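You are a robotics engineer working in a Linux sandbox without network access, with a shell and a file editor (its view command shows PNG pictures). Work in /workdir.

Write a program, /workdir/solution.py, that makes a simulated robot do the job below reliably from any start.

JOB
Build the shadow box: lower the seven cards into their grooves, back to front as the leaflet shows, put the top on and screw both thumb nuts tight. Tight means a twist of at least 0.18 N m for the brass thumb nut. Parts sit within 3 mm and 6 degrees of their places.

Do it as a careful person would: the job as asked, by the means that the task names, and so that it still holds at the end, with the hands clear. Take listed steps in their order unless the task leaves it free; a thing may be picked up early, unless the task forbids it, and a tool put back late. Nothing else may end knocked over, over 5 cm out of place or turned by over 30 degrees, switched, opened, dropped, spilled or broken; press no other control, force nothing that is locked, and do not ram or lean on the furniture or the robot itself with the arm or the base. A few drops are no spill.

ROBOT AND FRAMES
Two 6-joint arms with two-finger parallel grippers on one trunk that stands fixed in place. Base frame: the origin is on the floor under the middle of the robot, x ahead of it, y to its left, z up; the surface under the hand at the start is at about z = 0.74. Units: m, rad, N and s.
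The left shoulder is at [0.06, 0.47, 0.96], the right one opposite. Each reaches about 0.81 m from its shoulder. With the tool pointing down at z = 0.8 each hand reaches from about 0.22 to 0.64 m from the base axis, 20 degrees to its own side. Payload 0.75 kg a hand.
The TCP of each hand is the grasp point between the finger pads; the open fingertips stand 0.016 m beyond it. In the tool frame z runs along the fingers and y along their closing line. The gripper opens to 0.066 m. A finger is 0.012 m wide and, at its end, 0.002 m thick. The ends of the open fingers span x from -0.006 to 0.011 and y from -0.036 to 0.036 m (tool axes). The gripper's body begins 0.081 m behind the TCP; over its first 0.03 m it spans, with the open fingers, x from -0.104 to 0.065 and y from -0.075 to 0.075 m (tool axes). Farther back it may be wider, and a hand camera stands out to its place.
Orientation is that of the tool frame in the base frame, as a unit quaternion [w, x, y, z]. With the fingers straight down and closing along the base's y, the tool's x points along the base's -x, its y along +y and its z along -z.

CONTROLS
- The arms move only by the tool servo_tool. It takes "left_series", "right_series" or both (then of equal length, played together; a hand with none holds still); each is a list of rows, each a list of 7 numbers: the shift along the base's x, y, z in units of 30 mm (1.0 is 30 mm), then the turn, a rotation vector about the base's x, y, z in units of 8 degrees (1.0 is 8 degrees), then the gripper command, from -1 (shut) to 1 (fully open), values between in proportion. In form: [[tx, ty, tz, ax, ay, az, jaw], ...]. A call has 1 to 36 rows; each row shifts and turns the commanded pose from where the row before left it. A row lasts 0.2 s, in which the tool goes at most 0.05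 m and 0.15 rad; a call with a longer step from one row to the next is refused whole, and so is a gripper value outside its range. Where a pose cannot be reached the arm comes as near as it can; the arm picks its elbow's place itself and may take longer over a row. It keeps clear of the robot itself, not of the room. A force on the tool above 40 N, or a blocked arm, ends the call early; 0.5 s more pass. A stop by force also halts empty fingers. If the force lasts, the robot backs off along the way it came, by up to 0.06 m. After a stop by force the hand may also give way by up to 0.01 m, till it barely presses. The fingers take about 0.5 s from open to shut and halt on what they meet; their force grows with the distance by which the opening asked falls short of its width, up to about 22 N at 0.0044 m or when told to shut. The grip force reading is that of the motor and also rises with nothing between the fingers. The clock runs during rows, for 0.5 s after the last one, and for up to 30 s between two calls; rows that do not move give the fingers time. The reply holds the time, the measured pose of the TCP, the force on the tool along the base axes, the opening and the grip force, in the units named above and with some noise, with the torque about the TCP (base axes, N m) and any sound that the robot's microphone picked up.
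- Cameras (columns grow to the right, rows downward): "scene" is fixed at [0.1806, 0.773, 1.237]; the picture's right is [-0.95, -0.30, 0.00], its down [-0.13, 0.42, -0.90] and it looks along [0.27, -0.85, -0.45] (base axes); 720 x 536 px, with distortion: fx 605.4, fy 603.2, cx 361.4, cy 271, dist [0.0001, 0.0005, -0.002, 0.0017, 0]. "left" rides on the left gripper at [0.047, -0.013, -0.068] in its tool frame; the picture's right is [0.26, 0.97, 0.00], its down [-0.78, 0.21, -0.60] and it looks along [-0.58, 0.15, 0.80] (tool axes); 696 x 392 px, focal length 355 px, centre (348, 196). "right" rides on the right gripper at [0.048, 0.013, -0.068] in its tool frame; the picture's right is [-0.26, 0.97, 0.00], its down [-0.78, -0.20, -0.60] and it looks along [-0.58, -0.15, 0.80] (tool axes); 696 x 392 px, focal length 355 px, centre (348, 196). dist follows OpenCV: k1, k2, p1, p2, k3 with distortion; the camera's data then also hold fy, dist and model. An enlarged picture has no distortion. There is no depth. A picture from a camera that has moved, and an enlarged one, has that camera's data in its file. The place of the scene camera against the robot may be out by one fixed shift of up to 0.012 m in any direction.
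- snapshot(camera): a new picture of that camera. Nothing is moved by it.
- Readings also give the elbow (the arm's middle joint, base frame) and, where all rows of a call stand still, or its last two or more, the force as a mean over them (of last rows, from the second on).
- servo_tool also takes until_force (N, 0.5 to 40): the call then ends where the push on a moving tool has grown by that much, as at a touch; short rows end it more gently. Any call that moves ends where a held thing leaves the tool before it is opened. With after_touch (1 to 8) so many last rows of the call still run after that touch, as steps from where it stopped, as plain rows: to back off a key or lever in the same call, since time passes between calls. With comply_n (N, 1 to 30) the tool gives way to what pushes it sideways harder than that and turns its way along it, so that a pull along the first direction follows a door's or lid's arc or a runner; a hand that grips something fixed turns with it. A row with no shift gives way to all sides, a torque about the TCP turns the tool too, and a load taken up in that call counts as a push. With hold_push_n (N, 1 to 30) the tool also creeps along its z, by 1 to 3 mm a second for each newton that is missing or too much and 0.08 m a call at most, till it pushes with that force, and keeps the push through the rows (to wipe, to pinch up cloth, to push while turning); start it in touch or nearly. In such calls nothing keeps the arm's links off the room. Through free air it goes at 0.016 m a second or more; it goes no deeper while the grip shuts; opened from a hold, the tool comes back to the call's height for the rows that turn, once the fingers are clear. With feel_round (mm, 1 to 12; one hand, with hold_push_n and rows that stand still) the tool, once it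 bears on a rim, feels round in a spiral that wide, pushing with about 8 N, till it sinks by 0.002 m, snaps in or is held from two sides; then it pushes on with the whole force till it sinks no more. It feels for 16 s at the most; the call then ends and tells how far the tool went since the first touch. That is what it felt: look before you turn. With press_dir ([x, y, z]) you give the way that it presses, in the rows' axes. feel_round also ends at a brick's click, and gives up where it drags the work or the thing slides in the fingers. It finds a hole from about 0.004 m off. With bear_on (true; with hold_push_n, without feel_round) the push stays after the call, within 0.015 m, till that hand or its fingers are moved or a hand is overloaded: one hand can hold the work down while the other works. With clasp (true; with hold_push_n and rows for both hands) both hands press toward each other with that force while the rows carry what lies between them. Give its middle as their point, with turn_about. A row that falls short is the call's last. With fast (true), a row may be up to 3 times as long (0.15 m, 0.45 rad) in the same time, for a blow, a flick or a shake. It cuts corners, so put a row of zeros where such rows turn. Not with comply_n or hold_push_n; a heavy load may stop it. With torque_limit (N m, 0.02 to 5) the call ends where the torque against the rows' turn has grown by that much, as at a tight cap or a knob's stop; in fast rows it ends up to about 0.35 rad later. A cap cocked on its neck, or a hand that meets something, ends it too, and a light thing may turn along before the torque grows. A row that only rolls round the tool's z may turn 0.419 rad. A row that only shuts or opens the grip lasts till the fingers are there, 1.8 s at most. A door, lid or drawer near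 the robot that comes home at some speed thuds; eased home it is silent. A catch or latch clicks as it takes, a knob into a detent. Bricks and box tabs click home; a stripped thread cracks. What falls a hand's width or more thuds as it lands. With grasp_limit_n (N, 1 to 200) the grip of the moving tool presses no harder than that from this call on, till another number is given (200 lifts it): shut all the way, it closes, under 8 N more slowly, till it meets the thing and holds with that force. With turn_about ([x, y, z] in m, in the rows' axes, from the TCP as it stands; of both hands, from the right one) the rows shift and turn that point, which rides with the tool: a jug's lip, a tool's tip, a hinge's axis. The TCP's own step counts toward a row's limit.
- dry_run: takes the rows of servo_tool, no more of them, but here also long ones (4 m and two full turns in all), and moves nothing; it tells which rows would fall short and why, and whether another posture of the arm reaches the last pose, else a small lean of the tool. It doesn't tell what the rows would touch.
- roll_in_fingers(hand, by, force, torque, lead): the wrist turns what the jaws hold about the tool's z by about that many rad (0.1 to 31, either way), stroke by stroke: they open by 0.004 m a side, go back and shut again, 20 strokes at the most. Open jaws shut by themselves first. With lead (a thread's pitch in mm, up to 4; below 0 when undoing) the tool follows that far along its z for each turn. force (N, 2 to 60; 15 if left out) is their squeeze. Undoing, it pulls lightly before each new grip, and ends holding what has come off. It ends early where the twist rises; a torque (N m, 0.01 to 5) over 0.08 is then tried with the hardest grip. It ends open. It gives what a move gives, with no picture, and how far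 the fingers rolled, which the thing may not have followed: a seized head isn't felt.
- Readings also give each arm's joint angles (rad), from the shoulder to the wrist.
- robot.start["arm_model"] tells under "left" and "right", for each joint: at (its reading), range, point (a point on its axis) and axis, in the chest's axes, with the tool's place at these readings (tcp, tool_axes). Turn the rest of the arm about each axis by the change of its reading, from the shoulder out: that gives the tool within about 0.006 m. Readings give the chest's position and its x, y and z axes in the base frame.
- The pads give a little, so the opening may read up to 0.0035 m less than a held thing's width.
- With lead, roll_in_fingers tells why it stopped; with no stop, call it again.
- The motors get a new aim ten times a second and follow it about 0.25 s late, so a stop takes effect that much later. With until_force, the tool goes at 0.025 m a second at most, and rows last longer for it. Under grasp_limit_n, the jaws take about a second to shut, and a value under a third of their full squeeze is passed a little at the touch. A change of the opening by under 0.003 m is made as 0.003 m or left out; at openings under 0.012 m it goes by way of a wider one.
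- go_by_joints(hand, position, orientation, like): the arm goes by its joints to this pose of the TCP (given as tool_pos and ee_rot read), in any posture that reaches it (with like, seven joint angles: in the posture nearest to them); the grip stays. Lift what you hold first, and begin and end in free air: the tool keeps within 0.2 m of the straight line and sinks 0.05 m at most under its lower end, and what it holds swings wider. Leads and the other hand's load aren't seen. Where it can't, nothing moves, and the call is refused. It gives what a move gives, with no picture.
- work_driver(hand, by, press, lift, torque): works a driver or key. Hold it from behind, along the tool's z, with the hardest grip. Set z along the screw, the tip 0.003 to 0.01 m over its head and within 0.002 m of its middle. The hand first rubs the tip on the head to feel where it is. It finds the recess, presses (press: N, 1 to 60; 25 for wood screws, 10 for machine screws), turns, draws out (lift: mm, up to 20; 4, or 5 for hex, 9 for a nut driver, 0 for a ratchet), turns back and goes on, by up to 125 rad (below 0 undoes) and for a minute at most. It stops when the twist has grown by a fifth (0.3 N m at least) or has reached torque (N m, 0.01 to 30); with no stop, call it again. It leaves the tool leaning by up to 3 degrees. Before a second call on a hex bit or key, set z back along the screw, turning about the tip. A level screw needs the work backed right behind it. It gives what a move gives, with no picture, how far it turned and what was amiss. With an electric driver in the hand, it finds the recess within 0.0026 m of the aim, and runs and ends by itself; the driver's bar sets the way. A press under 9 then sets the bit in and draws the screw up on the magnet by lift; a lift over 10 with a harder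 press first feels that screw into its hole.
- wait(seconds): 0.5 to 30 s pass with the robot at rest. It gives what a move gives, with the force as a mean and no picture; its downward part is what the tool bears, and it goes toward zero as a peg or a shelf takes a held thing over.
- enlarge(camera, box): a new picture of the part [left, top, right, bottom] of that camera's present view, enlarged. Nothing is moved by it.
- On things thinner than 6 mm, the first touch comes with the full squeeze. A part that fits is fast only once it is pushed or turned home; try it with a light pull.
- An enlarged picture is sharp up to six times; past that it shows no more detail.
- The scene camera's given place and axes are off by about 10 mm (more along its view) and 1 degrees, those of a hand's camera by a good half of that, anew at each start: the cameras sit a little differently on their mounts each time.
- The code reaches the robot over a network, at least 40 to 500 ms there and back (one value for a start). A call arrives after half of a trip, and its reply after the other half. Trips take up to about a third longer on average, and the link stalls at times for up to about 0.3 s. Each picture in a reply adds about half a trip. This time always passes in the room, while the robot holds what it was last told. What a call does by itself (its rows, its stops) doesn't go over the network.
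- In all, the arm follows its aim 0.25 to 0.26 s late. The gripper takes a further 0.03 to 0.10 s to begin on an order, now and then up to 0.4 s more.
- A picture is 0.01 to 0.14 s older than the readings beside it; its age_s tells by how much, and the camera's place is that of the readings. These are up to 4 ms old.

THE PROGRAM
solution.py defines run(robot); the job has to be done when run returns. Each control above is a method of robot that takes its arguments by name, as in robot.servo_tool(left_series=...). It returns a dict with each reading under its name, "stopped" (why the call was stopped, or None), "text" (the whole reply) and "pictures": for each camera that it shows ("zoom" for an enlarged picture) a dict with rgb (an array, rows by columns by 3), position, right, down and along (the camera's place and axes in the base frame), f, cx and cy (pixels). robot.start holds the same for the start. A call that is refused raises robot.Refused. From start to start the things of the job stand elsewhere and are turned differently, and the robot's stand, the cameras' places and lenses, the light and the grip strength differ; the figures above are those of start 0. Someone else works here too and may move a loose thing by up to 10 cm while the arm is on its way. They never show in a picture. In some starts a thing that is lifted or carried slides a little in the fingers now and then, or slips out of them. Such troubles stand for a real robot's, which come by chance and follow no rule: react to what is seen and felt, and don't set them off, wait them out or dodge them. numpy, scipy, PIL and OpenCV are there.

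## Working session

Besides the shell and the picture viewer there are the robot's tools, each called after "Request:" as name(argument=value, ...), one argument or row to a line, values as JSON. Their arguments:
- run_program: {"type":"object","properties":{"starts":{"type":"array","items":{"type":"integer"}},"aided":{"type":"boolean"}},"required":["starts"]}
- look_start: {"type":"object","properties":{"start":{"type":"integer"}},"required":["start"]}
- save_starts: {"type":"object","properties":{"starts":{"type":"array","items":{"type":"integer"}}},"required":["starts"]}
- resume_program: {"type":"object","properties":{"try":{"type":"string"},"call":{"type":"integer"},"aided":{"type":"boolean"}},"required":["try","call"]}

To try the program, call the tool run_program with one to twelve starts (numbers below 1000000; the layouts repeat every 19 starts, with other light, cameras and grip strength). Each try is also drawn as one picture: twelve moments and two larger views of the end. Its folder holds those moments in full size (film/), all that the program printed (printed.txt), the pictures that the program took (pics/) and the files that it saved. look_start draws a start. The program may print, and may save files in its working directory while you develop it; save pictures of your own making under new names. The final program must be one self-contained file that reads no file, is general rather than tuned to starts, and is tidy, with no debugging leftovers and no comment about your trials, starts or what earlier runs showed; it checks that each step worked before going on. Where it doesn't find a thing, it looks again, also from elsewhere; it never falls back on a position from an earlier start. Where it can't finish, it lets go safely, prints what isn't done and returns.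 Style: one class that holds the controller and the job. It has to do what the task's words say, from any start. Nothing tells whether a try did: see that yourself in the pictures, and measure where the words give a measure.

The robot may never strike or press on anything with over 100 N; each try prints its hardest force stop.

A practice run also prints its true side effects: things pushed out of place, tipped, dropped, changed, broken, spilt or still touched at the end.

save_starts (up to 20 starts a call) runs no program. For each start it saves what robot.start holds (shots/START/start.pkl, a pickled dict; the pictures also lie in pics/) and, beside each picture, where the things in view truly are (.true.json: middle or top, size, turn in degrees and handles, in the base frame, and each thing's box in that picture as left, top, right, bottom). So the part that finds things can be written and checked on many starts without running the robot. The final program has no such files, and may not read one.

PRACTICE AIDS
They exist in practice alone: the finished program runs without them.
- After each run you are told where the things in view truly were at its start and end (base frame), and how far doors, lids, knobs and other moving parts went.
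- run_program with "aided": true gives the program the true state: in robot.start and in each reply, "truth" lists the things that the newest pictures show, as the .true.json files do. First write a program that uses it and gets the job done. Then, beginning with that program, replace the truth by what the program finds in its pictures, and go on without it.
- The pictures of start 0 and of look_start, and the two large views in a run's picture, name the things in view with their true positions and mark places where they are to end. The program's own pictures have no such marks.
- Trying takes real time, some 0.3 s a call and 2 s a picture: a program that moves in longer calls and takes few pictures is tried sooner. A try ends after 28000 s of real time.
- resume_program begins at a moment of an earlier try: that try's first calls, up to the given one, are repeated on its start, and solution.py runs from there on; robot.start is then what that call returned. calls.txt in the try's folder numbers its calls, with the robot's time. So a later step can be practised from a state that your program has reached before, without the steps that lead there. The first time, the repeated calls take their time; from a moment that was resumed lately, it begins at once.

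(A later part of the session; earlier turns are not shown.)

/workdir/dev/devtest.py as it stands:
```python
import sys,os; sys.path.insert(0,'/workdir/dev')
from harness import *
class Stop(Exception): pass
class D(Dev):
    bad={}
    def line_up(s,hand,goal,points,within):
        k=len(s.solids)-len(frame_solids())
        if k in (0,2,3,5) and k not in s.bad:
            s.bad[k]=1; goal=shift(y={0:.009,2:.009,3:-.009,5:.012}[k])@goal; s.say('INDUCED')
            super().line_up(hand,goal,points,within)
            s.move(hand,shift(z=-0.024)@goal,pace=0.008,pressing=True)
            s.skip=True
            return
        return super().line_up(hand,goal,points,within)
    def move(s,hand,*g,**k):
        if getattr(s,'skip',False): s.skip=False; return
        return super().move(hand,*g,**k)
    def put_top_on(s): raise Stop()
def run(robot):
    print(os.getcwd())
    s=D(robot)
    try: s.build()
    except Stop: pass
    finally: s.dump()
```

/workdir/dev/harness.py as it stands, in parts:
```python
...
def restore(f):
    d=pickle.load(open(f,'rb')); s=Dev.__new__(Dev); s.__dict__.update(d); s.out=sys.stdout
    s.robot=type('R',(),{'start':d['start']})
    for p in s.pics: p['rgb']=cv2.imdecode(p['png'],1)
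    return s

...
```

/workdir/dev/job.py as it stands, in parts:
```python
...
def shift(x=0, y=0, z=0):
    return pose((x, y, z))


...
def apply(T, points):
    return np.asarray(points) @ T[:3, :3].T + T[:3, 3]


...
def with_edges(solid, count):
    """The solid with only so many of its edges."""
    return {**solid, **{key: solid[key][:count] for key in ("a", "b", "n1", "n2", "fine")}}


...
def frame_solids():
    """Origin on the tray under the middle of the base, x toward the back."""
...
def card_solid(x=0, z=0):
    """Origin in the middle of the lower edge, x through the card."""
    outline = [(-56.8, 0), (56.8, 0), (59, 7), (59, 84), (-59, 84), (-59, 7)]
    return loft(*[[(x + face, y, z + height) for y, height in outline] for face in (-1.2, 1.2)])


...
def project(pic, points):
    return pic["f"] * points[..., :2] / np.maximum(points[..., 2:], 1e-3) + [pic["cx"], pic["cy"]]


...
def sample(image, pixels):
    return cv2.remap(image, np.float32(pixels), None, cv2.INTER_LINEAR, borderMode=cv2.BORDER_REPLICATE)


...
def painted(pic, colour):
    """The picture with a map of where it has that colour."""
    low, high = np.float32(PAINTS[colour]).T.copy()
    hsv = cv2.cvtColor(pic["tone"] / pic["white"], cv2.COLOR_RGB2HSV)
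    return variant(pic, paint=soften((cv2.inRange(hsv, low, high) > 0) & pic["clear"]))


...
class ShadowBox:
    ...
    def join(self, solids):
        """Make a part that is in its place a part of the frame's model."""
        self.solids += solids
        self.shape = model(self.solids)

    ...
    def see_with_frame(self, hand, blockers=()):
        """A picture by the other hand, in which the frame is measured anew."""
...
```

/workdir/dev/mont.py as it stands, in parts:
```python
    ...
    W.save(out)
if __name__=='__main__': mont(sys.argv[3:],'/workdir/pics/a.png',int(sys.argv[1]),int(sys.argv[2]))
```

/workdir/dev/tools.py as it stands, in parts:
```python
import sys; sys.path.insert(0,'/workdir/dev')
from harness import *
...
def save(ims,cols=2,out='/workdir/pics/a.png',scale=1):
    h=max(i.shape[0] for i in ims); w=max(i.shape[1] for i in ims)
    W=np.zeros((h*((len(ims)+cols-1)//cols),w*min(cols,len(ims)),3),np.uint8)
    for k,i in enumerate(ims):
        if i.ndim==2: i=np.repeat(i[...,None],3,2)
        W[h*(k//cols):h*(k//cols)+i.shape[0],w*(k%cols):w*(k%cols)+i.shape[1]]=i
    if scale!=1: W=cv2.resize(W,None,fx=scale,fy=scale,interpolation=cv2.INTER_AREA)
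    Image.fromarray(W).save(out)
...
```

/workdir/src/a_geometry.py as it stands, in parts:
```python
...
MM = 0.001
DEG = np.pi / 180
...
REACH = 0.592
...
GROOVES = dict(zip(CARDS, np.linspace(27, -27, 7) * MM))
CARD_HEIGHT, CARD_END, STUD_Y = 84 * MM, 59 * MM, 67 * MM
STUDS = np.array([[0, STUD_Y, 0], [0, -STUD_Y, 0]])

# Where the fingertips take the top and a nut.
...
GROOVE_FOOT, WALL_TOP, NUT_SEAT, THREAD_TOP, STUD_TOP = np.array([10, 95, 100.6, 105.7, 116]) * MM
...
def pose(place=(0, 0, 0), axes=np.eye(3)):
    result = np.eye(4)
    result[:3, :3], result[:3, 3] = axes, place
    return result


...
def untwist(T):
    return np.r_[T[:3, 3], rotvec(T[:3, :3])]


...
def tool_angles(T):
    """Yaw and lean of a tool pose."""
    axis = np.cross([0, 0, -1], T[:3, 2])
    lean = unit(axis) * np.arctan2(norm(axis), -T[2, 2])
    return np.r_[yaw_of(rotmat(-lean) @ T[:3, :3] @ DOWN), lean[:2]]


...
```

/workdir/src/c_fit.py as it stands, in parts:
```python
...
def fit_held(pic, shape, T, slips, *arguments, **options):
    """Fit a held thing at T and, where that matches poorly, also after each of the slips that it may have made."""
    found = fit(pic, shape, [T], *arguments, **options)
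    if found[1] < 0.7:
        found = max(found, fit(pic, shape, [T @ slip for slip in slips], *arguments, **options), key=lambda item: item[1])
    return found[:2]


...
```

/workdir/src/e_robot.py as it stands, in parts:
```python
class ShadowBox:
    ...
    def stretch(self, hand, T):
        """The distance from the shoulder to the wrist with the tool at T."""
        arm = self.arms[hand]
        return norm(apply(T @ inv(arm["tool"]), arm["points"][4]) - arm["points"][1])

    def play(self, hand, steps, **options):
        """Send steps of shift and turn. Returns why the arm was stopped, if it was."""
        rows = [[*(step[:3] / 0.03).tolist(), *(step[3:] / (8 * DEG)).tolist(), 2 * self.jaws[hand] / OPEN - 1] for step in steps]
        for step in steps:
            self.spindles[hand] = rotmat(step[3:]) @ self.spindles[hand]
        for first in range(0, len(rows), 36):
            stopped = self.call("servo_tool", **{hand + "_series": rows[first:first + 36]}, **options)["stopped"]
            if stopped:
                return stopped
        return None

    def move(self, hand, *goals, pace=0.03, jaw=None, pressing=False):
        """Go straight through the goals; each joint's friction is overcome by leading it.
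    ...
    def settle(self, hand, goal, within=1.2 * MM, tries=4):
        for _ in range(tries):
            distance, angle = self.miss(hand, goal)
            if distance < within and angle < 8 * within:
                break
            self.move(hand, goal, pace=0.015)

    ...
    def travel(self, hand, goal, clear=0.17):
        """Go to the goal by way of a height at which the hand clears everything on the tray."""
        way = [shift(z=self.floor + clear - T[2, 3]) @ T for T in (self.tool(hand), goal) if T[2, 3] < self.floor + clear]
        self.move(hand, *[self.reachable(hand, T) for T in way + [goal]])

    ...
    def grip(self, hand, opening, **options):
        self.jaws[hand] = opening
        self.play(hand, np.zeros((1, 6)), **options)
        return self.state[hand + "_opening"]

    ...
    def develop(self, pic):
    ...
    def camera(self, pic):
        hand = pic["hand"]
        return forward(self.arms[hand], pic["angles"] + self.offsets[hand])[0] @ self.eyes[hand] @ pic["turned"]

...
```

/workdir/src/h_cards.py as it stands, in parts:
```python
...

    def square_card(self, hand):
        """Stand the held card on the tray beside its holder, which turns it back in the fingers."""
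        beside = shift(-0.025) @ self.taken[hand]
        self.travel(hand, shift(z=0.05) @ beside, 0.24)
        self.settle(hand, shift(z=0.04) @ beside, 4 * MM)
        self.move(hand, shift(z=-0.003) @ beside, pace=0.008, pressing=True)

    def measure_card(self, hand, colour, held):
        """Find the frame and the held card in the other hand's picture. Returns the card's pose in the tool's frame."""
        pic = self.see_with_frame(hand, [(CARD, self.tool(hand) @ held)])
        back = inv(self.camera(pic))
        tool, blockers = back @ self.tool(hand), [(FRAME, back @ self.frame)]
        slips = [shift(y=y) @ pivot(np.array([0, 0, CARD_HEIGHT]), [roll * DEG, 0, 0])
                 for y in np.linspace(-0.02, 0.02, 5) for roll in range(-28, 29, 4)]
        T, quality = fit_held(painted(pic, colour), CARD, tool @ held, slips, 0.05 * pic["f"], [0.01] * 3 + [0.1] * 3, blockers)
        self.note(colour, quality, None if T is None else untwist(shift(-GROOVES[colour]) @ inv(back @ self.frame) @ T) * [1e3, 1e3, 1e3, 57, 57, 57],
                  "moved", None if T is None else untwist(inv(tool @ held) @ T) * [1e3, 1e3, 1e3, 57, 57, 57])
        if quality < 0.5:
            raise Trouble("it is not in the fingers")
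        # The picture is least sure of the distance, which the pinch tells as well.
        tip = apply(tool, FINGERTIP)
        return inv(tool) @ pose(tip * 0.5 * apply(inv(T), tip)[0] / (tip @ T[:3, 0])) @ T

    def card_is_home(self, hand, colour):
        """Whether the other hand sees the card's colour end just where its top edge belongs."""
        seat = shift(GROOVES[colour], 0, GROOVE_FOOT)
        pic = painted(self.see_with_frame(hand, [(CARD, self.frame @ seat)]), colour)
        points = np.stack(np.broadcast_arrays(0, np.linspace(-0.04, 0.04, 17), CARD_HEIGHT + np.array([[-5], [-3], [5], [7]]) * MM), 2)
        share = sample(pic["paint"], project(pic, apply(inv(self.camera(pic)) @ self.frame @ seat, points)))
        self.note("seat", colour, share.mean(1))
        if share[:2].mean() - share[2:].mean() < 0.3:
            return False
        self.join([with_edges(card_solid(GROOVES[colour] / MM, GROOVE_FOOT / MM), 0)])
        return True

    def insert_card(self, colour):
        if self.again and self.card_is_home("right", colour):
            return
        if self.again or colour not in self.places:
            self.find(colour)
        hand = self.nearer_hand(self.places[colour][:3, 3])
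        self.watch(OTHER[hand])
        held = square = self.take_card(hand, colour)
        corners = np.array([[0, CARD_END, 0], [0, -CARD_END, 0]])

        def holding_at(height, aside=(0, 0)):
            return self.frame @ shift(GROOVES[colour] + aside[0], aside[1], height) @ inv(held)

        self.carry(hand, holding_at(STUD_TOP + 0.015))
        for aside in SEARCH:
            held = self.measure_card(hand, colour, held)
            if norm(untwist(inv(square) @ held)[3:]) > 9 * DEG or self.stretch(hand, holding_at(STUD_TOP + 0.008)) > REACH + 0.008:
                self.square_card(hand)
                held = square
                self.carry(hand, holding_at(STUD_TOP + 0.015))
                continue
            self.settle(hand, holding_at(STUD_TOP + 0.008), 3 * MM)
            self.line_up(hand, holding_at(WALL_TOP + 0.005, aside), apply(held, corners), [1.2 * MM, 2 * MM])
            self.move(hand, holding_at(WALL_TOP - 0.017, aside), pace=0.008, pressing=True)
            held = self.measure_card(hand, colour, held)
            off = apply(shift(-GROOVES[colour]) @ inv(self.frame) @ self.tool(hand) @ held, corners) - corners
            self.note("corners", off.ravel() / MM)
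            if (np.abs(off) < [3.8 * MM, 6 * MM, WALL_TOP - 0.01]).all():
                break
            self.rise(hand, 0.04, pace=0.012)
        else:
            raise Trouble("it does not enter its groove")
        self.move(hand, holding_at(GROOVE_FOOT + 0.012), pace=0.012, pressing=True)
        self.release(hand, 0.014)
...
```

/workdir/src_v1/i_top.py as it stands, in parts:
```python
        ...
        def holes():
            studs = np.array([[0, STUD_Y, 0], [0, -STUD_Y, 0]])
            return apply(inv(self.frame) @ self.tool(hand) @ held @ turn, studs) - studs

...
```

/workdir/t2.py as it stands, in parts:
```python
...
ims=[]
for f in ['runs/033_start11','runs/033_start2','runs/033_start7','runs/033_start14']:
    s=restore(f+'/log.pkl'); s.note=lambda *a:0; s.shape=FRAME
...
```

```bash
cd /workdir; python3 dev/rep.py 037 | cut -c1-230; awk '$1>=36 && $1<=135' runs/037_start112/log.txt | grep -v " off \| frame 0" | cut -c1-150 | head -110
```

```text
== 037_start106 271 435.2 DU
  0 finding the parts            n= 21 Fz   4 [0.13 0.2  0.14 0.16 0.17 0.11] [449.99 -89.77 743.79] 0.279
 21 drawing the frame near       n= 18 Fz   1 0.782 [ 1.41 -0.02  0.15 -0.09 -0.04  0.16]
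 39 the yellow card in           n= 55 Fz  10 q 0.67 0.91 0.90 0.88 0.87 0.78 0.76 0.94 0.84 0.90 fr 0.81 seat [1.   1.   0.03 0.  ] mv 1 11 1 12 8 4 1 9 3
 94 the pink card in             n= 17 Fz   3 q 0.71 0.94 0.86 fr 0.81 seat [1. 1. 0. 0.] mv 3 2
111 the purple card in           n= 35 Fz   5 q 0.87 0.98 0.77 0.95 0.88 0.92 fr 0.50 seat [1.   1.   0.05 0.  ] mv 2 11 4 5 2
146 the blue card in             n= 38 Fz   4 q 0.71 0.84 0.75 0.94 0.91 0.87 fr 0.63 seat [1.   1.   0.04 0.  ] mv 2 14 1 8 1
184 the teal card in             n= 23 Fz   3 q 0.86 0.91 0.87 fr 0.72 seat [1.   1.   0.03 0.  ] mv 3 1
207 the green card in            n= 40 Fz   6 q 0.76 0.93 0.91 0.94 0.92 0.76 0.90 fr 0.45 seat [1.   1.   0.08 0.  ] mv 2 15 2 13 8 3
247 the black card in            n= 24 Fz   2 q 0.52 0.93 0.84 fr 0.74 seat [0.98 0.96 0.2  0.06] mv 2 2
271 the top on                   n=  0 Fz   0 q   mv 
== 037_start112 335 698.4 DU
  0 finding the parts            n= 21 Fz   4 [0.49 0.15 0.11 0.35 0.19] [448.17 -86.88 743.39] 0.326
 21 drawing the frame near       n= 16 Fz   1 0.8 [-0.07 -0.22  1.26  0.04  0.27 -0.09]
 37 the yellow card in           n= 85 Fz   9 q 0.75 0.92 0.87 0.86 0.93 0.75 0.94 0.96 0.96 0.75 0.94 0.94 fr 0.48 seat  mv 2 24 1 25 13 25 24 24 14 25 25
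      !! 122 272.3 TROUBLE putting the yellow card in it does not enter its groove
122 the yellow card in           n= 39 Fz   4 q 0.77 0.90 0.97 fr 0.74 seat [0. 0. 0. 0.] [1.   1.   0.05 0.  ] mv 2 1
161 the pink card in             n= 20 Fz   2 q 0.70 0.93 0.90 fr 0.81 seat [1. 1. 0. 0.] mv 1 1
181 the purple card in           n= 40 Fz   5 q 0.82 0.87 0.84 0.96 0.90 0.87 fr 0.40 seat [1.   1.   0.05 0.  ] mv 2 16 0 6 2
221 the blue card in             n= 36 Fz   6 q 0.78 0.95 0.95 0.91 0.96 0.94 fr 0.80 seat [1. 1. 0. 0.] mv 1 17 1 9 1
257 the teal card in             n= 19 Fz   0 q 0.86 0.92 0.86 fr 0.71 seat [1.   1.   0.22 0.02] mv 1 1
276 the green card in            n= 29 Fz   3 q 0.80 0.93 0.90 0.89 0.86 fr 0.79 seat [1. 1. 0. 0.] mv 1 7 0 1
305 the black card in            n= 21 Fz   1 q 0.24 0.85 0.72 fr 0.72 seat [0.96 0.81 0.71 0.56] mv 2 7
      !! 326 686.3 TROUBLE putting the black card in it has not gone down its groove
326 the black card in            n=  9 Fz   1 q  fr 0.71 seat [0.99 0.89 0.68 0.43] mv 
335 the top on                   n=  0 Fz   0 q   mv 
== 037_start115 281 509.5 DU
  0 finding the parts            n= 21 Fz   1 [0.17 0.09 0.2  0.19 0.15 0.1 ] [554.11   8.18 743.85] -0.14
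 21 drawing the frame near       n= 17 Fz   1 0.8 [-0.78  1.13 -1.1   0.36  0.1   0.04]
 38 the yellow card in           n= 41 Fz   6 q 0.79 0.89 0.71 0.79 0.77 0.73 0.93 0.83 fr 0.78 seat [1.   1.   0.02 0.  ] mv 2 9 7 7 3 2 2
 79 the pink card in             n= 25 Fz   2 q 0.57 0.91 0.90 fr 0.80 seat [1. 1. 0. 0.] mv 1 1
104 the purple card in           n= 43 Fz   3 q 0.78 0.93 0.80 0.92 0.90 0.92 0.83 fr 0.65 seat [1. 1. 0. 0.] mv 3 14 1 9 4 2
147 the blue card in             n= 46 Fz   5 q 0.69 0.93 0.74 0.89 0.95 0.94 0.89 fr 0.78 seat [1.   1.   0.03 0.  ] mv 1 11 6 14 8 1
193 the teal card in             n= 25 Fz   1 q 0.96 0.86 0.80 fr 0.65 seat [1.   1.   0.25 0.02] mv 1 2
218 the green card in            n= 43 Fz   6 q 0.72 0.95 0.80 0.89 0.92 0.90 0.85 fr 0.77 seat [1.   1.   0.01 0.  ] mv 2 9 4 11 11 1
261 the black card in            n= 20 Fz   1 q 0.36 0.72 0.74 fr 0.66 seat [0.99 0.97 0.48 0.07] mv 1 4
281 the top on                   n=  0 Fz   0 q   mv 
 36  77.8   mv left [263.  85. 952.] [-65. -26.  -7.] err [0.9 0.  3.1] 0.1deg st 0.387 F [4.2, -5.0, 1.2] op 0.0659
 37  77.8 STEP putting the yellow card in
 38  83.5   mv right [ 262. -211.  954.] [65. 26. -7.] err [2.6 3.  5.7] 1.5deg st 0.302 F [3.6, 2.1, 1.7] op 0.0659
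 39  89.9   mv left [520. 109. 902.] [ 90. -24.   0.] err [-2.   3.  -8.9] 3.4deg st 0.553 F [-10.4, 5.7, -2.9] op 0.0659
 40  91.5   mv left [520. 109. 882.] [ 90. -24.   0.] err [-0.4 -1.7 -1. ] 0.5deg st 0.549 F [1.2, -0.6, -1.7] op 0.0659
 41  91.5 yellow 0.753 (array([ 1.47, -0.77, -0.11]), array([0.01, 0.43, 0.34]))
 42  94.0   mv left [523. 108. 854.] [ 90. -24.  -0.] err [-2.8  1.   1.6] 0.4deg st 0.546 F [-0.7, 0.5, -0.7] op 0.0241
 43  95.5   mv left [523. 108. 854.] [ 90. -24.  -0.] err [ 1.3  0.1 -0.5] 0.2deg st 0.546 F [0.4, -1.3, -2.3] op 0.0241
 44  97.4   mv left [523. 108. 834.] [ 90. -24.  -0.] err [-1.4  0.9  1. ] 0.4deg st 0.544 F [-6.8, 4.4, -2.7] op 0.0241
 45  99.0   mv left [523. 108. 834.] [ 90. -24.  -0.] err [ 2.3 -0.4  1.6] 0.6deg st 0.544 F [4.4, -3.3, 0.4] op 0.0241
 46 100.6   mv left [523. 108. 834.] [ 90. -24.  -0.] err [-0.1 -0.3 -0.8] 0.4deg st 0.544 F [-10.4, 7.0, -1.0] op 0.0241
 47 101.9 grip 0.001 32.9
 48 103.8   mv left [523. 108. 858.] [ 90. -24.   0.] err [ 0.2 -0.8 -4.7] 0.4deg st 0.548 F [11.0, -6.5, -0.5] op 0.0013
 49 106.1   mv left [523. 107. 964.] [ 91. -24.   0.] err [ 3.  -1.9  7.5] 0.6deg st 0.575 F [-7.7, 4.8, -3.2] op 0.0013
 50 109.1   mv left [382. -53. 964.] [ 90. -24.   0.] err [ 2.6  1.9 -0.8] 0.4deg st 0.578 F [-10.1, 13.2, -5.0] op 0.0013
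 51 109.1 yellow 0.929 [  3.68   2.57 129.48   0.56  -0.19   0.01] moved [ 0.75  0.77 -1.94  0.15 -0.2  -0.05]
 52 111.8   mv left [381. -53. 957.] [ 90. -24.   0.] err [-1.6 -1.3 -5.2] 0.3deg st 0.575 F [-4.6, 5.7, -3.0] op 0.0013
 53 113.5   mv left [381. -53. 957.] [ 90. -24.   0.] err [-1.3 -0.6 -4. ] 0.4deg st 0.575 F [10.4, -15.4, 3.0] op 0.0013
 54 115.3   mv left [381. -53. 957.] [ 90. -24.   0.] err [1.3 0.8 4. ] 0.4deg st 0.575 F [-7.1, 9.3, -4.1] op 0.0013
 55 117.2   mv left [381. -53. 957.] [ 90. -24.   0.] err [-1.1  0.7 -0.9] 0.2deg st 0.575 F [5.3, -7.0, 1.4] op 0.0013
 55 117.2 INDUCED
 56 119.2   mv left [381. -44. 933.] [ 90. -24.   0.] err [ 0.4  0.4 -0.5] 0.3deg st 0.561 F [-0.7, 0.2, -2.7] op 0.0013
 57 121.3   mv left [381. -44. 909.] [ 90. -24.   0.] err [-3.  -1.9  4.7] 1.0deg st 0.555 F [0.9, -2.7, 0.7] op 0.0013
 58 121.3 yellow 0.877 [-0.32 21.34 72.36 15.92  1.78 -1.69] moved [ 1.62 24.39  2.37 14.93 -0.1  -0.27]
 58 121.3 corners [ 0.9  17.94 89.1  -3.06 22.56 56.64]
 59 126.5   mv left [378. -46. 954.] [ 90. -25.  -0.] err [-0.2  0.1  3.2] 0.2deg st 0.564 F [-3.3, 2.7, -2.6] op 0.0013
 60 126.5 yellow 0.865 [ -5.72  17.43 127.4   14.    -0.55  -5.92] moved [-1.37 -0.01  0.89  0.05  0.67 -0.23]
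 61 131.8   mv left [498. 108. 883.] [ 90. -24.   0.] err [-3.8 -1.7  2.6] 0.7deg st 0.532 F [6.1, -3.9, 0.6] op 0.0013
 62 133.3   mv left [498. 108. 873.] [ 90. -24.   0.] err [-0.   1.  -1.1] 0.1deg st 0.530 F [-5.3, 3.3, -2.3] op 0.0013
 63 135.9   mv left [498. 108. 830.] [ 90. -24.   0.] err [ 2.9  1.5 13.5] 1.1deg st 0.524 F [-1.2, 0.8, 6.8] op 0.0015
 64 138.1   mv left [501. 109. 869.] [ 90. -25.  -0.] err [-0.8  0.3  0.4] 0.2deg st 0.527 F [-0.2, -1.4, -0.3] op 0.0013
 65 140.3   mv left [500. 109. 962.] [ 90. -25.  -0.] err [ 3.  -1.4  1.7] 0.4deg st 0.550 F [1.1, -1.1, 0.5] op 0.0013
 66 143.1   mv left [385. -41. 962.] [ 96. -24.  -2.] err [ 0.1  4.5 -4.7] 1.2deg st 0.565 F [0.2, 2.0, -1.3] op 0.0013
 67 143.1 yellow 0.936 [  3.29  30.92 126.56  16.28  -0.39   0.47] moved [ 2.62 24.83 -0.01 15.24 -0.26 -0.01]
 68 148.0   mv left [498. 108. 883.] [ 90. -24.   0.] err [-4.  -1.1  4.2] 1.2deg st 0.532 F [-8.1, 5.5, -2.9] op 0.0013
 69 149.7   mv left [498. 108. 873.] [ 90. -24.   0.] err [ 2.1 -0.1 -0.7] 0.3deg st 0.530 F [-7.7, 6.5, -1.7] op 0.0013
 70 152.2   mv left [498. 108. 830.] [ 90. -24.   0.] err [ 5.  -0.3 13.2] 1.7deg st 0.524 F [0.6, 0.4, 4.0] op 0.0015
 71 154.2   mv left [503. 107. 869.] [ 90. -25.  -1.] err [-0.8 -0.8 -2.3] 0.3deg st 0.528 F [4.4, -3.2, -1.0] op 0.0013
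 72 156.5   mv left [502. 106. 962.] [ 90. -26.  -1.] err [ 4.1 -2.4 -0.6] 0.5deg st 0.551 F [2.1, -0.3, -2.2] op 0.0013
 73 159.3   mv left [385. -41. 962.] [ 96. -24.  -2.] err [-1.5 -0.8 -4. ] 0.8deg st 0.565 F [-1.4, 3.0, -3.3] op 0.0013
 74 159.3 yellow 0.758 [ -8.02  13.39 133.92  14.09   1.57  -1.91] moved [-7.13 12.85  6.52 13.44  2.02 -1.66]
 75 164.1   mv left [498. 108. 883.] [ 90. -24.   0.] err [0.2 2.8 4.2] 0.9deg st 0.532 F [-0.8, 0.2, -1.3] op 0.0013
 76 165.6   mv left [498. 108. 873.] [ 90. -24.   0.] err [-2.7  0.7  2.7] 0.3deg st 0.530 F [-3.5, 3.1, -2.0] op 0.0013
 77 168.1   mv left [498. 108. 830.] [ 90. -24.   0.] err [ 3.4  1.6 13. ] 1.3deg st 0.524 F [-11.7, 9.8, 4.6] op 0.0015
 78 170.2   mv left [502. 109. 869.] [ 90. -25.  -1.] err [ 0.8 -1.6 -2.3] 0.2deg st 0.527 F [10.8, -6.1, 0.2] op 0.0013
 79 172.4   mv left [502. 108. 962.] [ 90. -25.  -1.] err [ 1.3 -1.5  0.2] 0.3deg st 0.552 F [-3.3, 0.9, -2.7] op 0.0013
 80 175.2   mv left [385. -41. 962.] [ 96. -24.  -2.] err [ 0.5  1.9 -3.2] 1.1deg st 0.565 F [-2.8, 3.5, -2.7] op 0.0013
 81 175.2 yellow 0.945 [  4.01  27.91 127.66  15.9   -0.65  -0.04] moved [ 2.3  24.68 -0.46 15.   -0.1  -0.23]
 82 180.1   mv left [498. 108. 883.] [ 90. -24.   0.] err [-0.5  0.2  3.7] 1.0deg st 0.532 F [4.2, -2.9, -0.2] op 0.0013
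 83 181.7   mv left [498. 108. 873.] [ 90. -24.   0.] err [-1.   1.3  1.7] 0.3deg st 0.530 F [-8.0, 5.5, -2.7] op 0.0013
 84 184.2   mv left [498. 108. 830.] [ 90. -24.   0.] err [ 3.7  1.2 13.4] 1.3deg st 0.524 F [2.3, 2.1, 7.9] op 0.0015
 85 186.3   mv left [502. 109. 869.] [ 91. -25.  -1.] err [-1.3 -1.1 -4. ] 0.3deg st 0.527 F [2.5, -2.6, -3.2] op 0.0013
 86 188.6   mv left [501. 108. 962.] [ 91. -25.  -1.] err [ 0.7 -0.6  2.8] 0.5deg st 0.550 F [0.7, -0.4, -0.6] op 0.0013
 87 191.5   mv left [385. -41. 962.] [ 96. -24.  -2.] err [ 2.6  3.3 -2.4] 1.0deg st 0.565 F [-1.4, 1.6, -2.1] op 0.0013
 88 191.5 yellow 0.964 [  5.09  28.71 128.54  15.97  -0.28  -0.33] moved [ 1.65 24.14 -0.23 15.01  0.07 -0.37]
 89 196.3   mv left [498. 108. 883.] [ 90. -24.   0.] err [-2.4 -1.9  2.9] 1.1deg st 0.532 F [-6.0, 3.7, -2.8] op 0.0013
 90 197.9   mv left [498. 108. 873.] [ 90. -24.   0.] err [-0.8 -0.1 -1.4] 0.5deg st 0.530 F [-2.0, 1.2, -3.2] op 0.0013
 91 200.5   mv left [498. 108. 830.] [ 90. -24.   0.] err [ 4.1  1.  13. ] 1.7deg st 0.524 F [-5.8, 6.4, 7.6] op 0.0015
 92 202.4   mv left [502. 109. 869.] [ 90. -25.  -1.] err [-0.  -2.2  2.5] 0.5deg st 0.526 F [5.1, -3.4, -0.4] op 0.0013
 93 204.7   mv left [502. 106. 962.] [ 90. -25.  -2.] err [ 2.5 -0.3 -1.8] 0.2deg st 0.549 F [4.9, -3.6, -0.7] op 0.0013
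 94 207.6   mv left [385. -41. 962.] [ 96. -24.  -2.] err [ 0.1  2.8 -1.3] 0.7deg st 0.565 F [-7.8, 9.4, -4.5] op 0.0013
 95 207.6 yellow 0.961 [  3.18  27.72 130.45  15.53  -0.45  -0.25] moved [ 2.12 24.11  0.53 14.95  0.   -0.14]
 96 212.4   mv left [498. 108. 883.] [ 90. -24.   0.] err [-0.7 -0.4  3.5] 0.9deg st 0.532 F [3.1, -1.5, -0.4] op 0.0013
 97 214.0   mv left [498. 108. 873.] [ 90. -24.   0.] err [-0.1  0.2 -0.8] 0.1deg st 0.530 F [1.9, -1.8, 0.3] op 0.0013
 98 216.6   mv left [498. 108. 830.] [ 90. -24.   0.] err [ 1.5  0.9 13.4] 1.3deg st 0.524 F [-10.5, 8.0, 4.9] op 0.0015
 99 218.6   mv left [500. 108. 869.] [ 91. -25.  -1.] err [-1.4  0.  -1.5] 0.3deg st 0.525 F [0.6, -1.9, -3.0] op 0.0013
100 220.8   mv left [498. 109. 962.] [ 91. -25.  -1.] err [ 1.5 -1.3  1.5] 0.2deg st 0.549 F [5.8, -4.5, 2.2] op 0.0013
101 223.7   mv left [385. -41. 962.] [ 96. -24.  -2.] err [ 0.7  0.1 -1.1] 0.8deg st 0.565 F [-7.9, 9.7, -4.7] op 0.0013
102 223.7 yellow 0.753 [ -5.06  14.03 136.56  14.16   1.26  -1.34] moved [-6.56 13.14  6.74 13.6   1.8  -1.53]
103 228.6   mv left [498. 108. 883.] [ 90. -24.   0.] err [0.1 1.5 0.9] 0.9deg st 0.532 F [6.0, -3.1, 0.2] op 0.0013
104 230.1   mv left [498. 108. 873.] [ 90. -24.   0.] err [-1.3  2.7 -0.5] 0.2deg st 0.530 F [-8.1, 5.8, -1.8] op 0.0013
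105 232.7   mv left [498. 108. 830.] [ 90. -24.   0.] err [ 2.1 -1.7 13.7] 1.4deg st 0.524 F [5.3, -0.8, 9.1] op 0.0015
106 234.7   mv left [500. 106. 869.] [ 90. -25.  -1.] err [-0.8  0.8 -1. ] 0.1deg st 0.527 F [-0.2, 0.2, -1.9] op 0.0013
107 236.8   mv left [500. 107. 962.] [ 90. -25.  -1.] err [ 2.8 -2.6 -0.9] 0.3deg st 0.549 F [9.6, -5.6, 2.0] op 0.0013
108 239.7   mv left [385. -41. 962.] [ 96. -24.  -2.] err [-1.3 -2.   2.3] 1.0deg st 0.565 F [-6.3, 9.3, -4.7] op 0.0013
109 239.7 yellow 0.94 [  1.55  24.59 133.79  16.23  -0.64  -0.19] moved [ 2.12 25.39  0.44 15.49 -0.1   0.04]
110 244.5   mv left [498. 108. 883.] [ 90. -24.   0.] err [-3.7  2.5 -1.7] 0.9deg st 0.532 F [-6.4, 3.5, -1.4] op 0.0013
111 246.1   mv left [498. 108. 873.] [ 90. -24.   0.] err [ 1.6 -0.1  0.2] 0.2deg st 0.530 F [-0.4, 0.6, -0.2] op 0.0013
112 248.7   mv left [498. 108. 830.] [ 90. -24.   0.] err [ 4.1  0.  13.5] 1.2deg st 0.524 F [-3.6, 4.6, 6.3] op 0.0015
113 250.9   mv left [502. 108. 869.] [ 90. -25.  -0.] err [-0.3 -0.7 -2.6] 0.2deg st 0.529 F [11.9, -6.8, -1.2] op 0.0013
114 253.1   mv left [502. 107. 962.] [ 90. -25.  -0.] err [ 2.7 -2.8  2.8] 0.3deg st 0.553 F [11.4, -7.1, 2.7] op 0.0013
115 255.9   mv left [385. -41. 962.] [ 96. -24.  -2.] err [ 2.4  1.3 -2.7] 1.0deg st 0.565 F [-1.6, 3.5, -3.1] op 0.0013
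116 255.9 yellow 0.94 [  5.3   27.39 128.74  16.27  -0.77   0.06] moved [ 2.03 25.09  0.16 15.47 -0.27 -0.03]
117 260.9   mv left [498. 108. 883.] [ 90. -24.   0.] err [-4.8  2.5  4.1] 0.8deg st 0.532 F [-0.3, 0.4, -0.3] op 0.0013
118 262.6   mv left [498. 108. 873.] [ 90. -24.   0.] err [ 0.6  0.5 -0.9] 0.4deg st 0.530 F [3.5, -3.5, -0.6] op 0.0013
119 265.2   mv left [498. 108. 830.] [ 90. -24.   0.] err [ 4.5 -0.1 13.4] 1.4deg st 0.524 F [-2.2, 3.6, 8.0] op 0.0015
120 267.2   mv left [503. 108. 869.] [ 90. -25.  -1.] err [ 0.5 -0.7  0.7] 0.3deg st 0.528 F [3.8, -3.0, -0.5] op 0.0013
121 269.4   mv left [503. 107. 962.] [ 91. -25.  -1.] err [ 3.1 -1.9 -1.3] 0.2deg st 0.552 F [-4.5, 4.2, -2.9] op 0.0013
122 272.3   mv left [385. -41. 962.] [ 96. -24.  -2.] err [-0.5  0.2 -3.1] 1.1deg st 0.565 F [4.3, -5.2, 0.8] op 0.0013
122 272.3 TROUBLE putting the yellow card in it does not enter its groove
122 272.3 STEP putting the yellow card in
123 274.1   mv left [384. -41. 989.] [ 95. -23.  -2.] err [-0.1  0.4 -1.1] 0.2deg st 0.577 F [-6.0, 8.4, -5.9] op 0.0013
124 277.7   mv left [523. 108. 863.] [ 90. -24.   0.] err [-4.1  2.3  3.6] 1.2deg st 0.549 F [-9.9, 5.4, -2.1] op 0.0013
125 279.3   mv left [523. 108. 853.] [ 90. -24.   0.] err [-0.8 -0.   0.5] 0.1deg st 0.548 F [0.0, -0.4, -0.6] op 0.0013
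126 281.3   mv left [523. 108. 833.] [ 90. -24.   0.] err [ 2.2  0.3 10.7] 0.8deg st 0.545 F [-12.6, 9.3, 3.9] op 0.0015
129 285.9   mv left [527. 107. 894.] [ 90. -25.  -1.] err [ 0.9 -0.3  3.2] 0.4deg st 0.554 F [-8.9, 5.8, -2.5] op 0.0214
132 290.4   mv right [ 264. -210. 1010.] [65. 26. -6.] err [-0.5  0.2 -2.4] 0.4deg st 0.340 F [-3.5, -4.3, -4.6] op 0.0659
133 297.0   mv left [267.  95. 952.] [-65. -26.  -7.] err [ 4.3 -1.2  5.5] 2.8deg st 0.382 F [-0.5, -2.7, -0.7] op 0.0655
135 297.0 seat yellow [0. 0. 0. 0.]
```

```bash
cd /workdir; cat > /tmp/t4.py <<'E'
import sys; sys.path.insert(0,'/workdir/dev')
from tools import *
def prep(s,p,n):
    s.frame=p['frame']; s.solids=frame_solids(); s.join([with_edges(card_solid(GROOVES[c]/MM,10),0) for c in CARDS[:n]])
    s.angles=lambda h:p['both'][h][0]
    for h in SIDE: s.state[h+'_opening']=p['both'][h][1]
    s.look=lambda *a,**k:s.develop(dict(p)); s.watch=lambda h:None
    return OTHER[p['hand']]
if __name__=='__main__':
  ims=[]
  for d,c in (('037_start112',326),('037_start115',281),('037_start106',271),('033_start7',181)):
    s=restore('/workdir/runs/%s/log.pkl'%d); s.note=lambda *a:None
    p=[p for p in s.pics if p['call']==c][0]; hand=prep(s,p,6)
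    seat=shift(GROOVES['black'],0,GROOVE_FOOT)
    pic=painted(s.see_with_frame(hand,[(CARD,s.frame@seat)]),'black')
    hs=np.array([-5,-3,3,5,7,9,11,13,15])
    pts=np.stack(np.broadcast_arrays(0,np.linspace(-.04,.04,17),CARD_HEIGHT+hs[:,None]*MM),2)
    px=project(pic,apply(inv(s.camera(pic))@s.frame@seat,pts))
    print(d,sample(pic['paint'],px).mean(1),(sample(pic['tone'],px)/pic['white']).max(2).mean(1))
    c0=np.int32(px.mean((0,1)))-[80,60]; k=4
    for src in (np.uint8(255*(pic['rgb']/255.)**.6),np.repeat(np.uint8(pic['paint']*255)[...,None],3,2)):
        im=cv2.resize(src[c0[1]:c0[1]+120,c0[0]:c0[0]+160],None,fx=k,fy=k,interpolation=cv2.INTER_CUBIC)
        for u in ((px[[0,1,3,4]].reshape(-1,2)-c0+.5)*k): cv2.circle(im,tuple(np.int32(u).tolist()),1,(255,0,0),-1)
        ims.append(im)
  save(ims,4,scale=.6)
E
python3 /tmp/t4.py
```

```text
037_start112 [0.96 0.81 0.64 0.71 0.56 0.36 0.18 0.08 0.03] [0.15 0.22 0.26 0.2  0.16 0.16 0.17 0.21 0.23]
037_start115 [0.99 0.97 0.77 0.48 0.07 0.01 0.   0.   0.  ] [0.11 0.17 0.25 0.21 0.23 0.24 0.29 0.43 0.49]
037_start106 [0.98 0.96 0.61 0.2  0.06 0.03 0.   0.   0.  ] [0.09 0.15 0.15 0.15 0.19 0.2  0.22 0.36 0.4 ]
033_start7 [0.99 0.83 0.42 0.3  0.12 0.06 0.02 0.   0.  ] [0.15 0.22 0.26 0.21 0.27 0.29 0.3  0.4  0.53]
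```

View /workdir/pics/a.png

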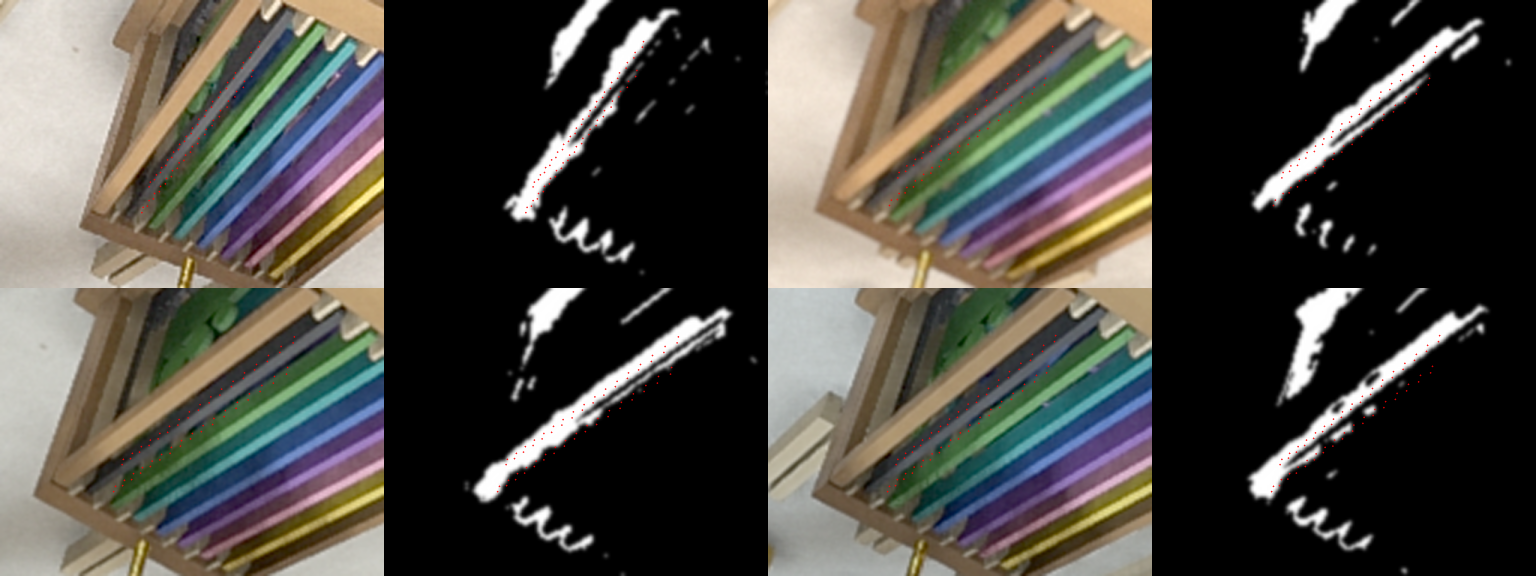

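```bash
cd /workdir; python3 - <<'E'
def sub(f,a,b,n=1):
    s=open(f).read(); assert s.count(a)>=1,(f,a); 
    if n==1: assert s.count(a)==1,(f,a,s.count(a))
    open(f,'w').write(s.replace(a,b))
f='src/h_cards.py'
s=open(f).read(); i=s.index('    def square_card('); j=s.index('    def measure_card(')
open(f,'w').write(s[:i]+'''    def square_card(self, hand, held, square):
        """Turn the card back square in the fingers by rocking it over its low corner, beside its holder."""
        beside = shift(-0.025) @ self.taken[hand]
        corner = min(CORNERS, key=lambda point: apply(beside @ held, point)[2])
        touch = pose(apply(beside @ (square - held), corner)) @ beside
        self.travel(hand, shift(z=0.05) @ touch, 0.24)
        self.settle(hand, shift(z=0.03) @ touch, 4 * MM)
        self.move(hand, shift(z=-0.008) @ touch, shift(z=-0.008) @ beside, pace=0.008, pressing=True)

'''+s[j:])
sub(f,'''        points = np.stack(np.broadcast_arrays(0, np.linspace(-0.04, 0.04, 17), CARD_HEIGHT + np.array([[-5], [-3], [5], [7]]) * MM), 2)
''','''        points = [[(0, y, CARD_HEIGHT + over * MM) for y in np.linspace(-0.04, 0.04, 17)] for over in (-5, -3, 5, 7, 9, 11)]
''')
sub(f,'''        corners = np.array([[0, CARD_END, 0], [0, -CARD_END, 0]])
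''','')
sub(f,'''            if norm(untwist(inv(square) @ held)[3:]) > 9 * DEG or self.stretch(hand, holding_at(STUD_TOP + 0.008)) > REACH + 0.008:
                self.square_card(hand)
''','''            if self.is_awkward(hand, holding_at(STUD_TOP + 0.008)):
                self.square_card(hand, held, square)
''')
sub(f,'apply(held, corners)','apply(held, CORNERS)')
sub(f,'held, corners) - corners','held, CORNERS) - CORNERS')
sub('src/a_geometry.py','''CARD_HEIGHT, CARD_END, STUD_Y = 84 * MM, 59 * MM, 67 * MM
STUDS = np.array([[0, STUD_Y, 0], [0, -STUD_Y, 0]])
''','''CARD_HEIGHT, STUD_Y = 84 * MM, 67 * MM

# A card's lower corners, and the frame's studs, which are also the top's holes.
CORNERS, STUDS = (np.array([[0, y, 0], [0, -y, 0]]) for y in (59 * MM, STUD_Y))
''')
sub('src/e_robot.py','''    def play(self''','''    def is_awkward(self, hand, T):
        """Whether the tool can't get to T, or leans so far there that the gripper's body hangs lower than the fingers."""
        return self.stretch(hand, T) > REACH + 0.008 or norm(tool_angles(T)[1:]) > 47 * DEG

    def play(self''')
sub('src/c_fit.py','found[1] < 0.7','found[1] < 0.85')
sub('src/c_fit.py','where that matches poorly','unless that matches well')
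s=open('dev/devtest.py').read()
s=s.replace("    def put_top_on(s)","""    def is_awkward(s,hand,T):
        return abs(norm(tool_angles(T)[1:])-norm(tool_angles(s.taken[hand])[1:]))>7*DEG or super().is_awkward(hand,T)
    def put_top_on(s)""").replace("    print(os.getcwd())\n","")
s=s.replace("    s=D(robot)","    s=(D if int(os.getcwd().split('start')[-1]) in (112,115) else Dev)(robot)")
open('dev/devtest.py','w').write(s)
E
python3 dev/build.py; cp dev/devtest.py solution.py
```

```text
(no output)
```

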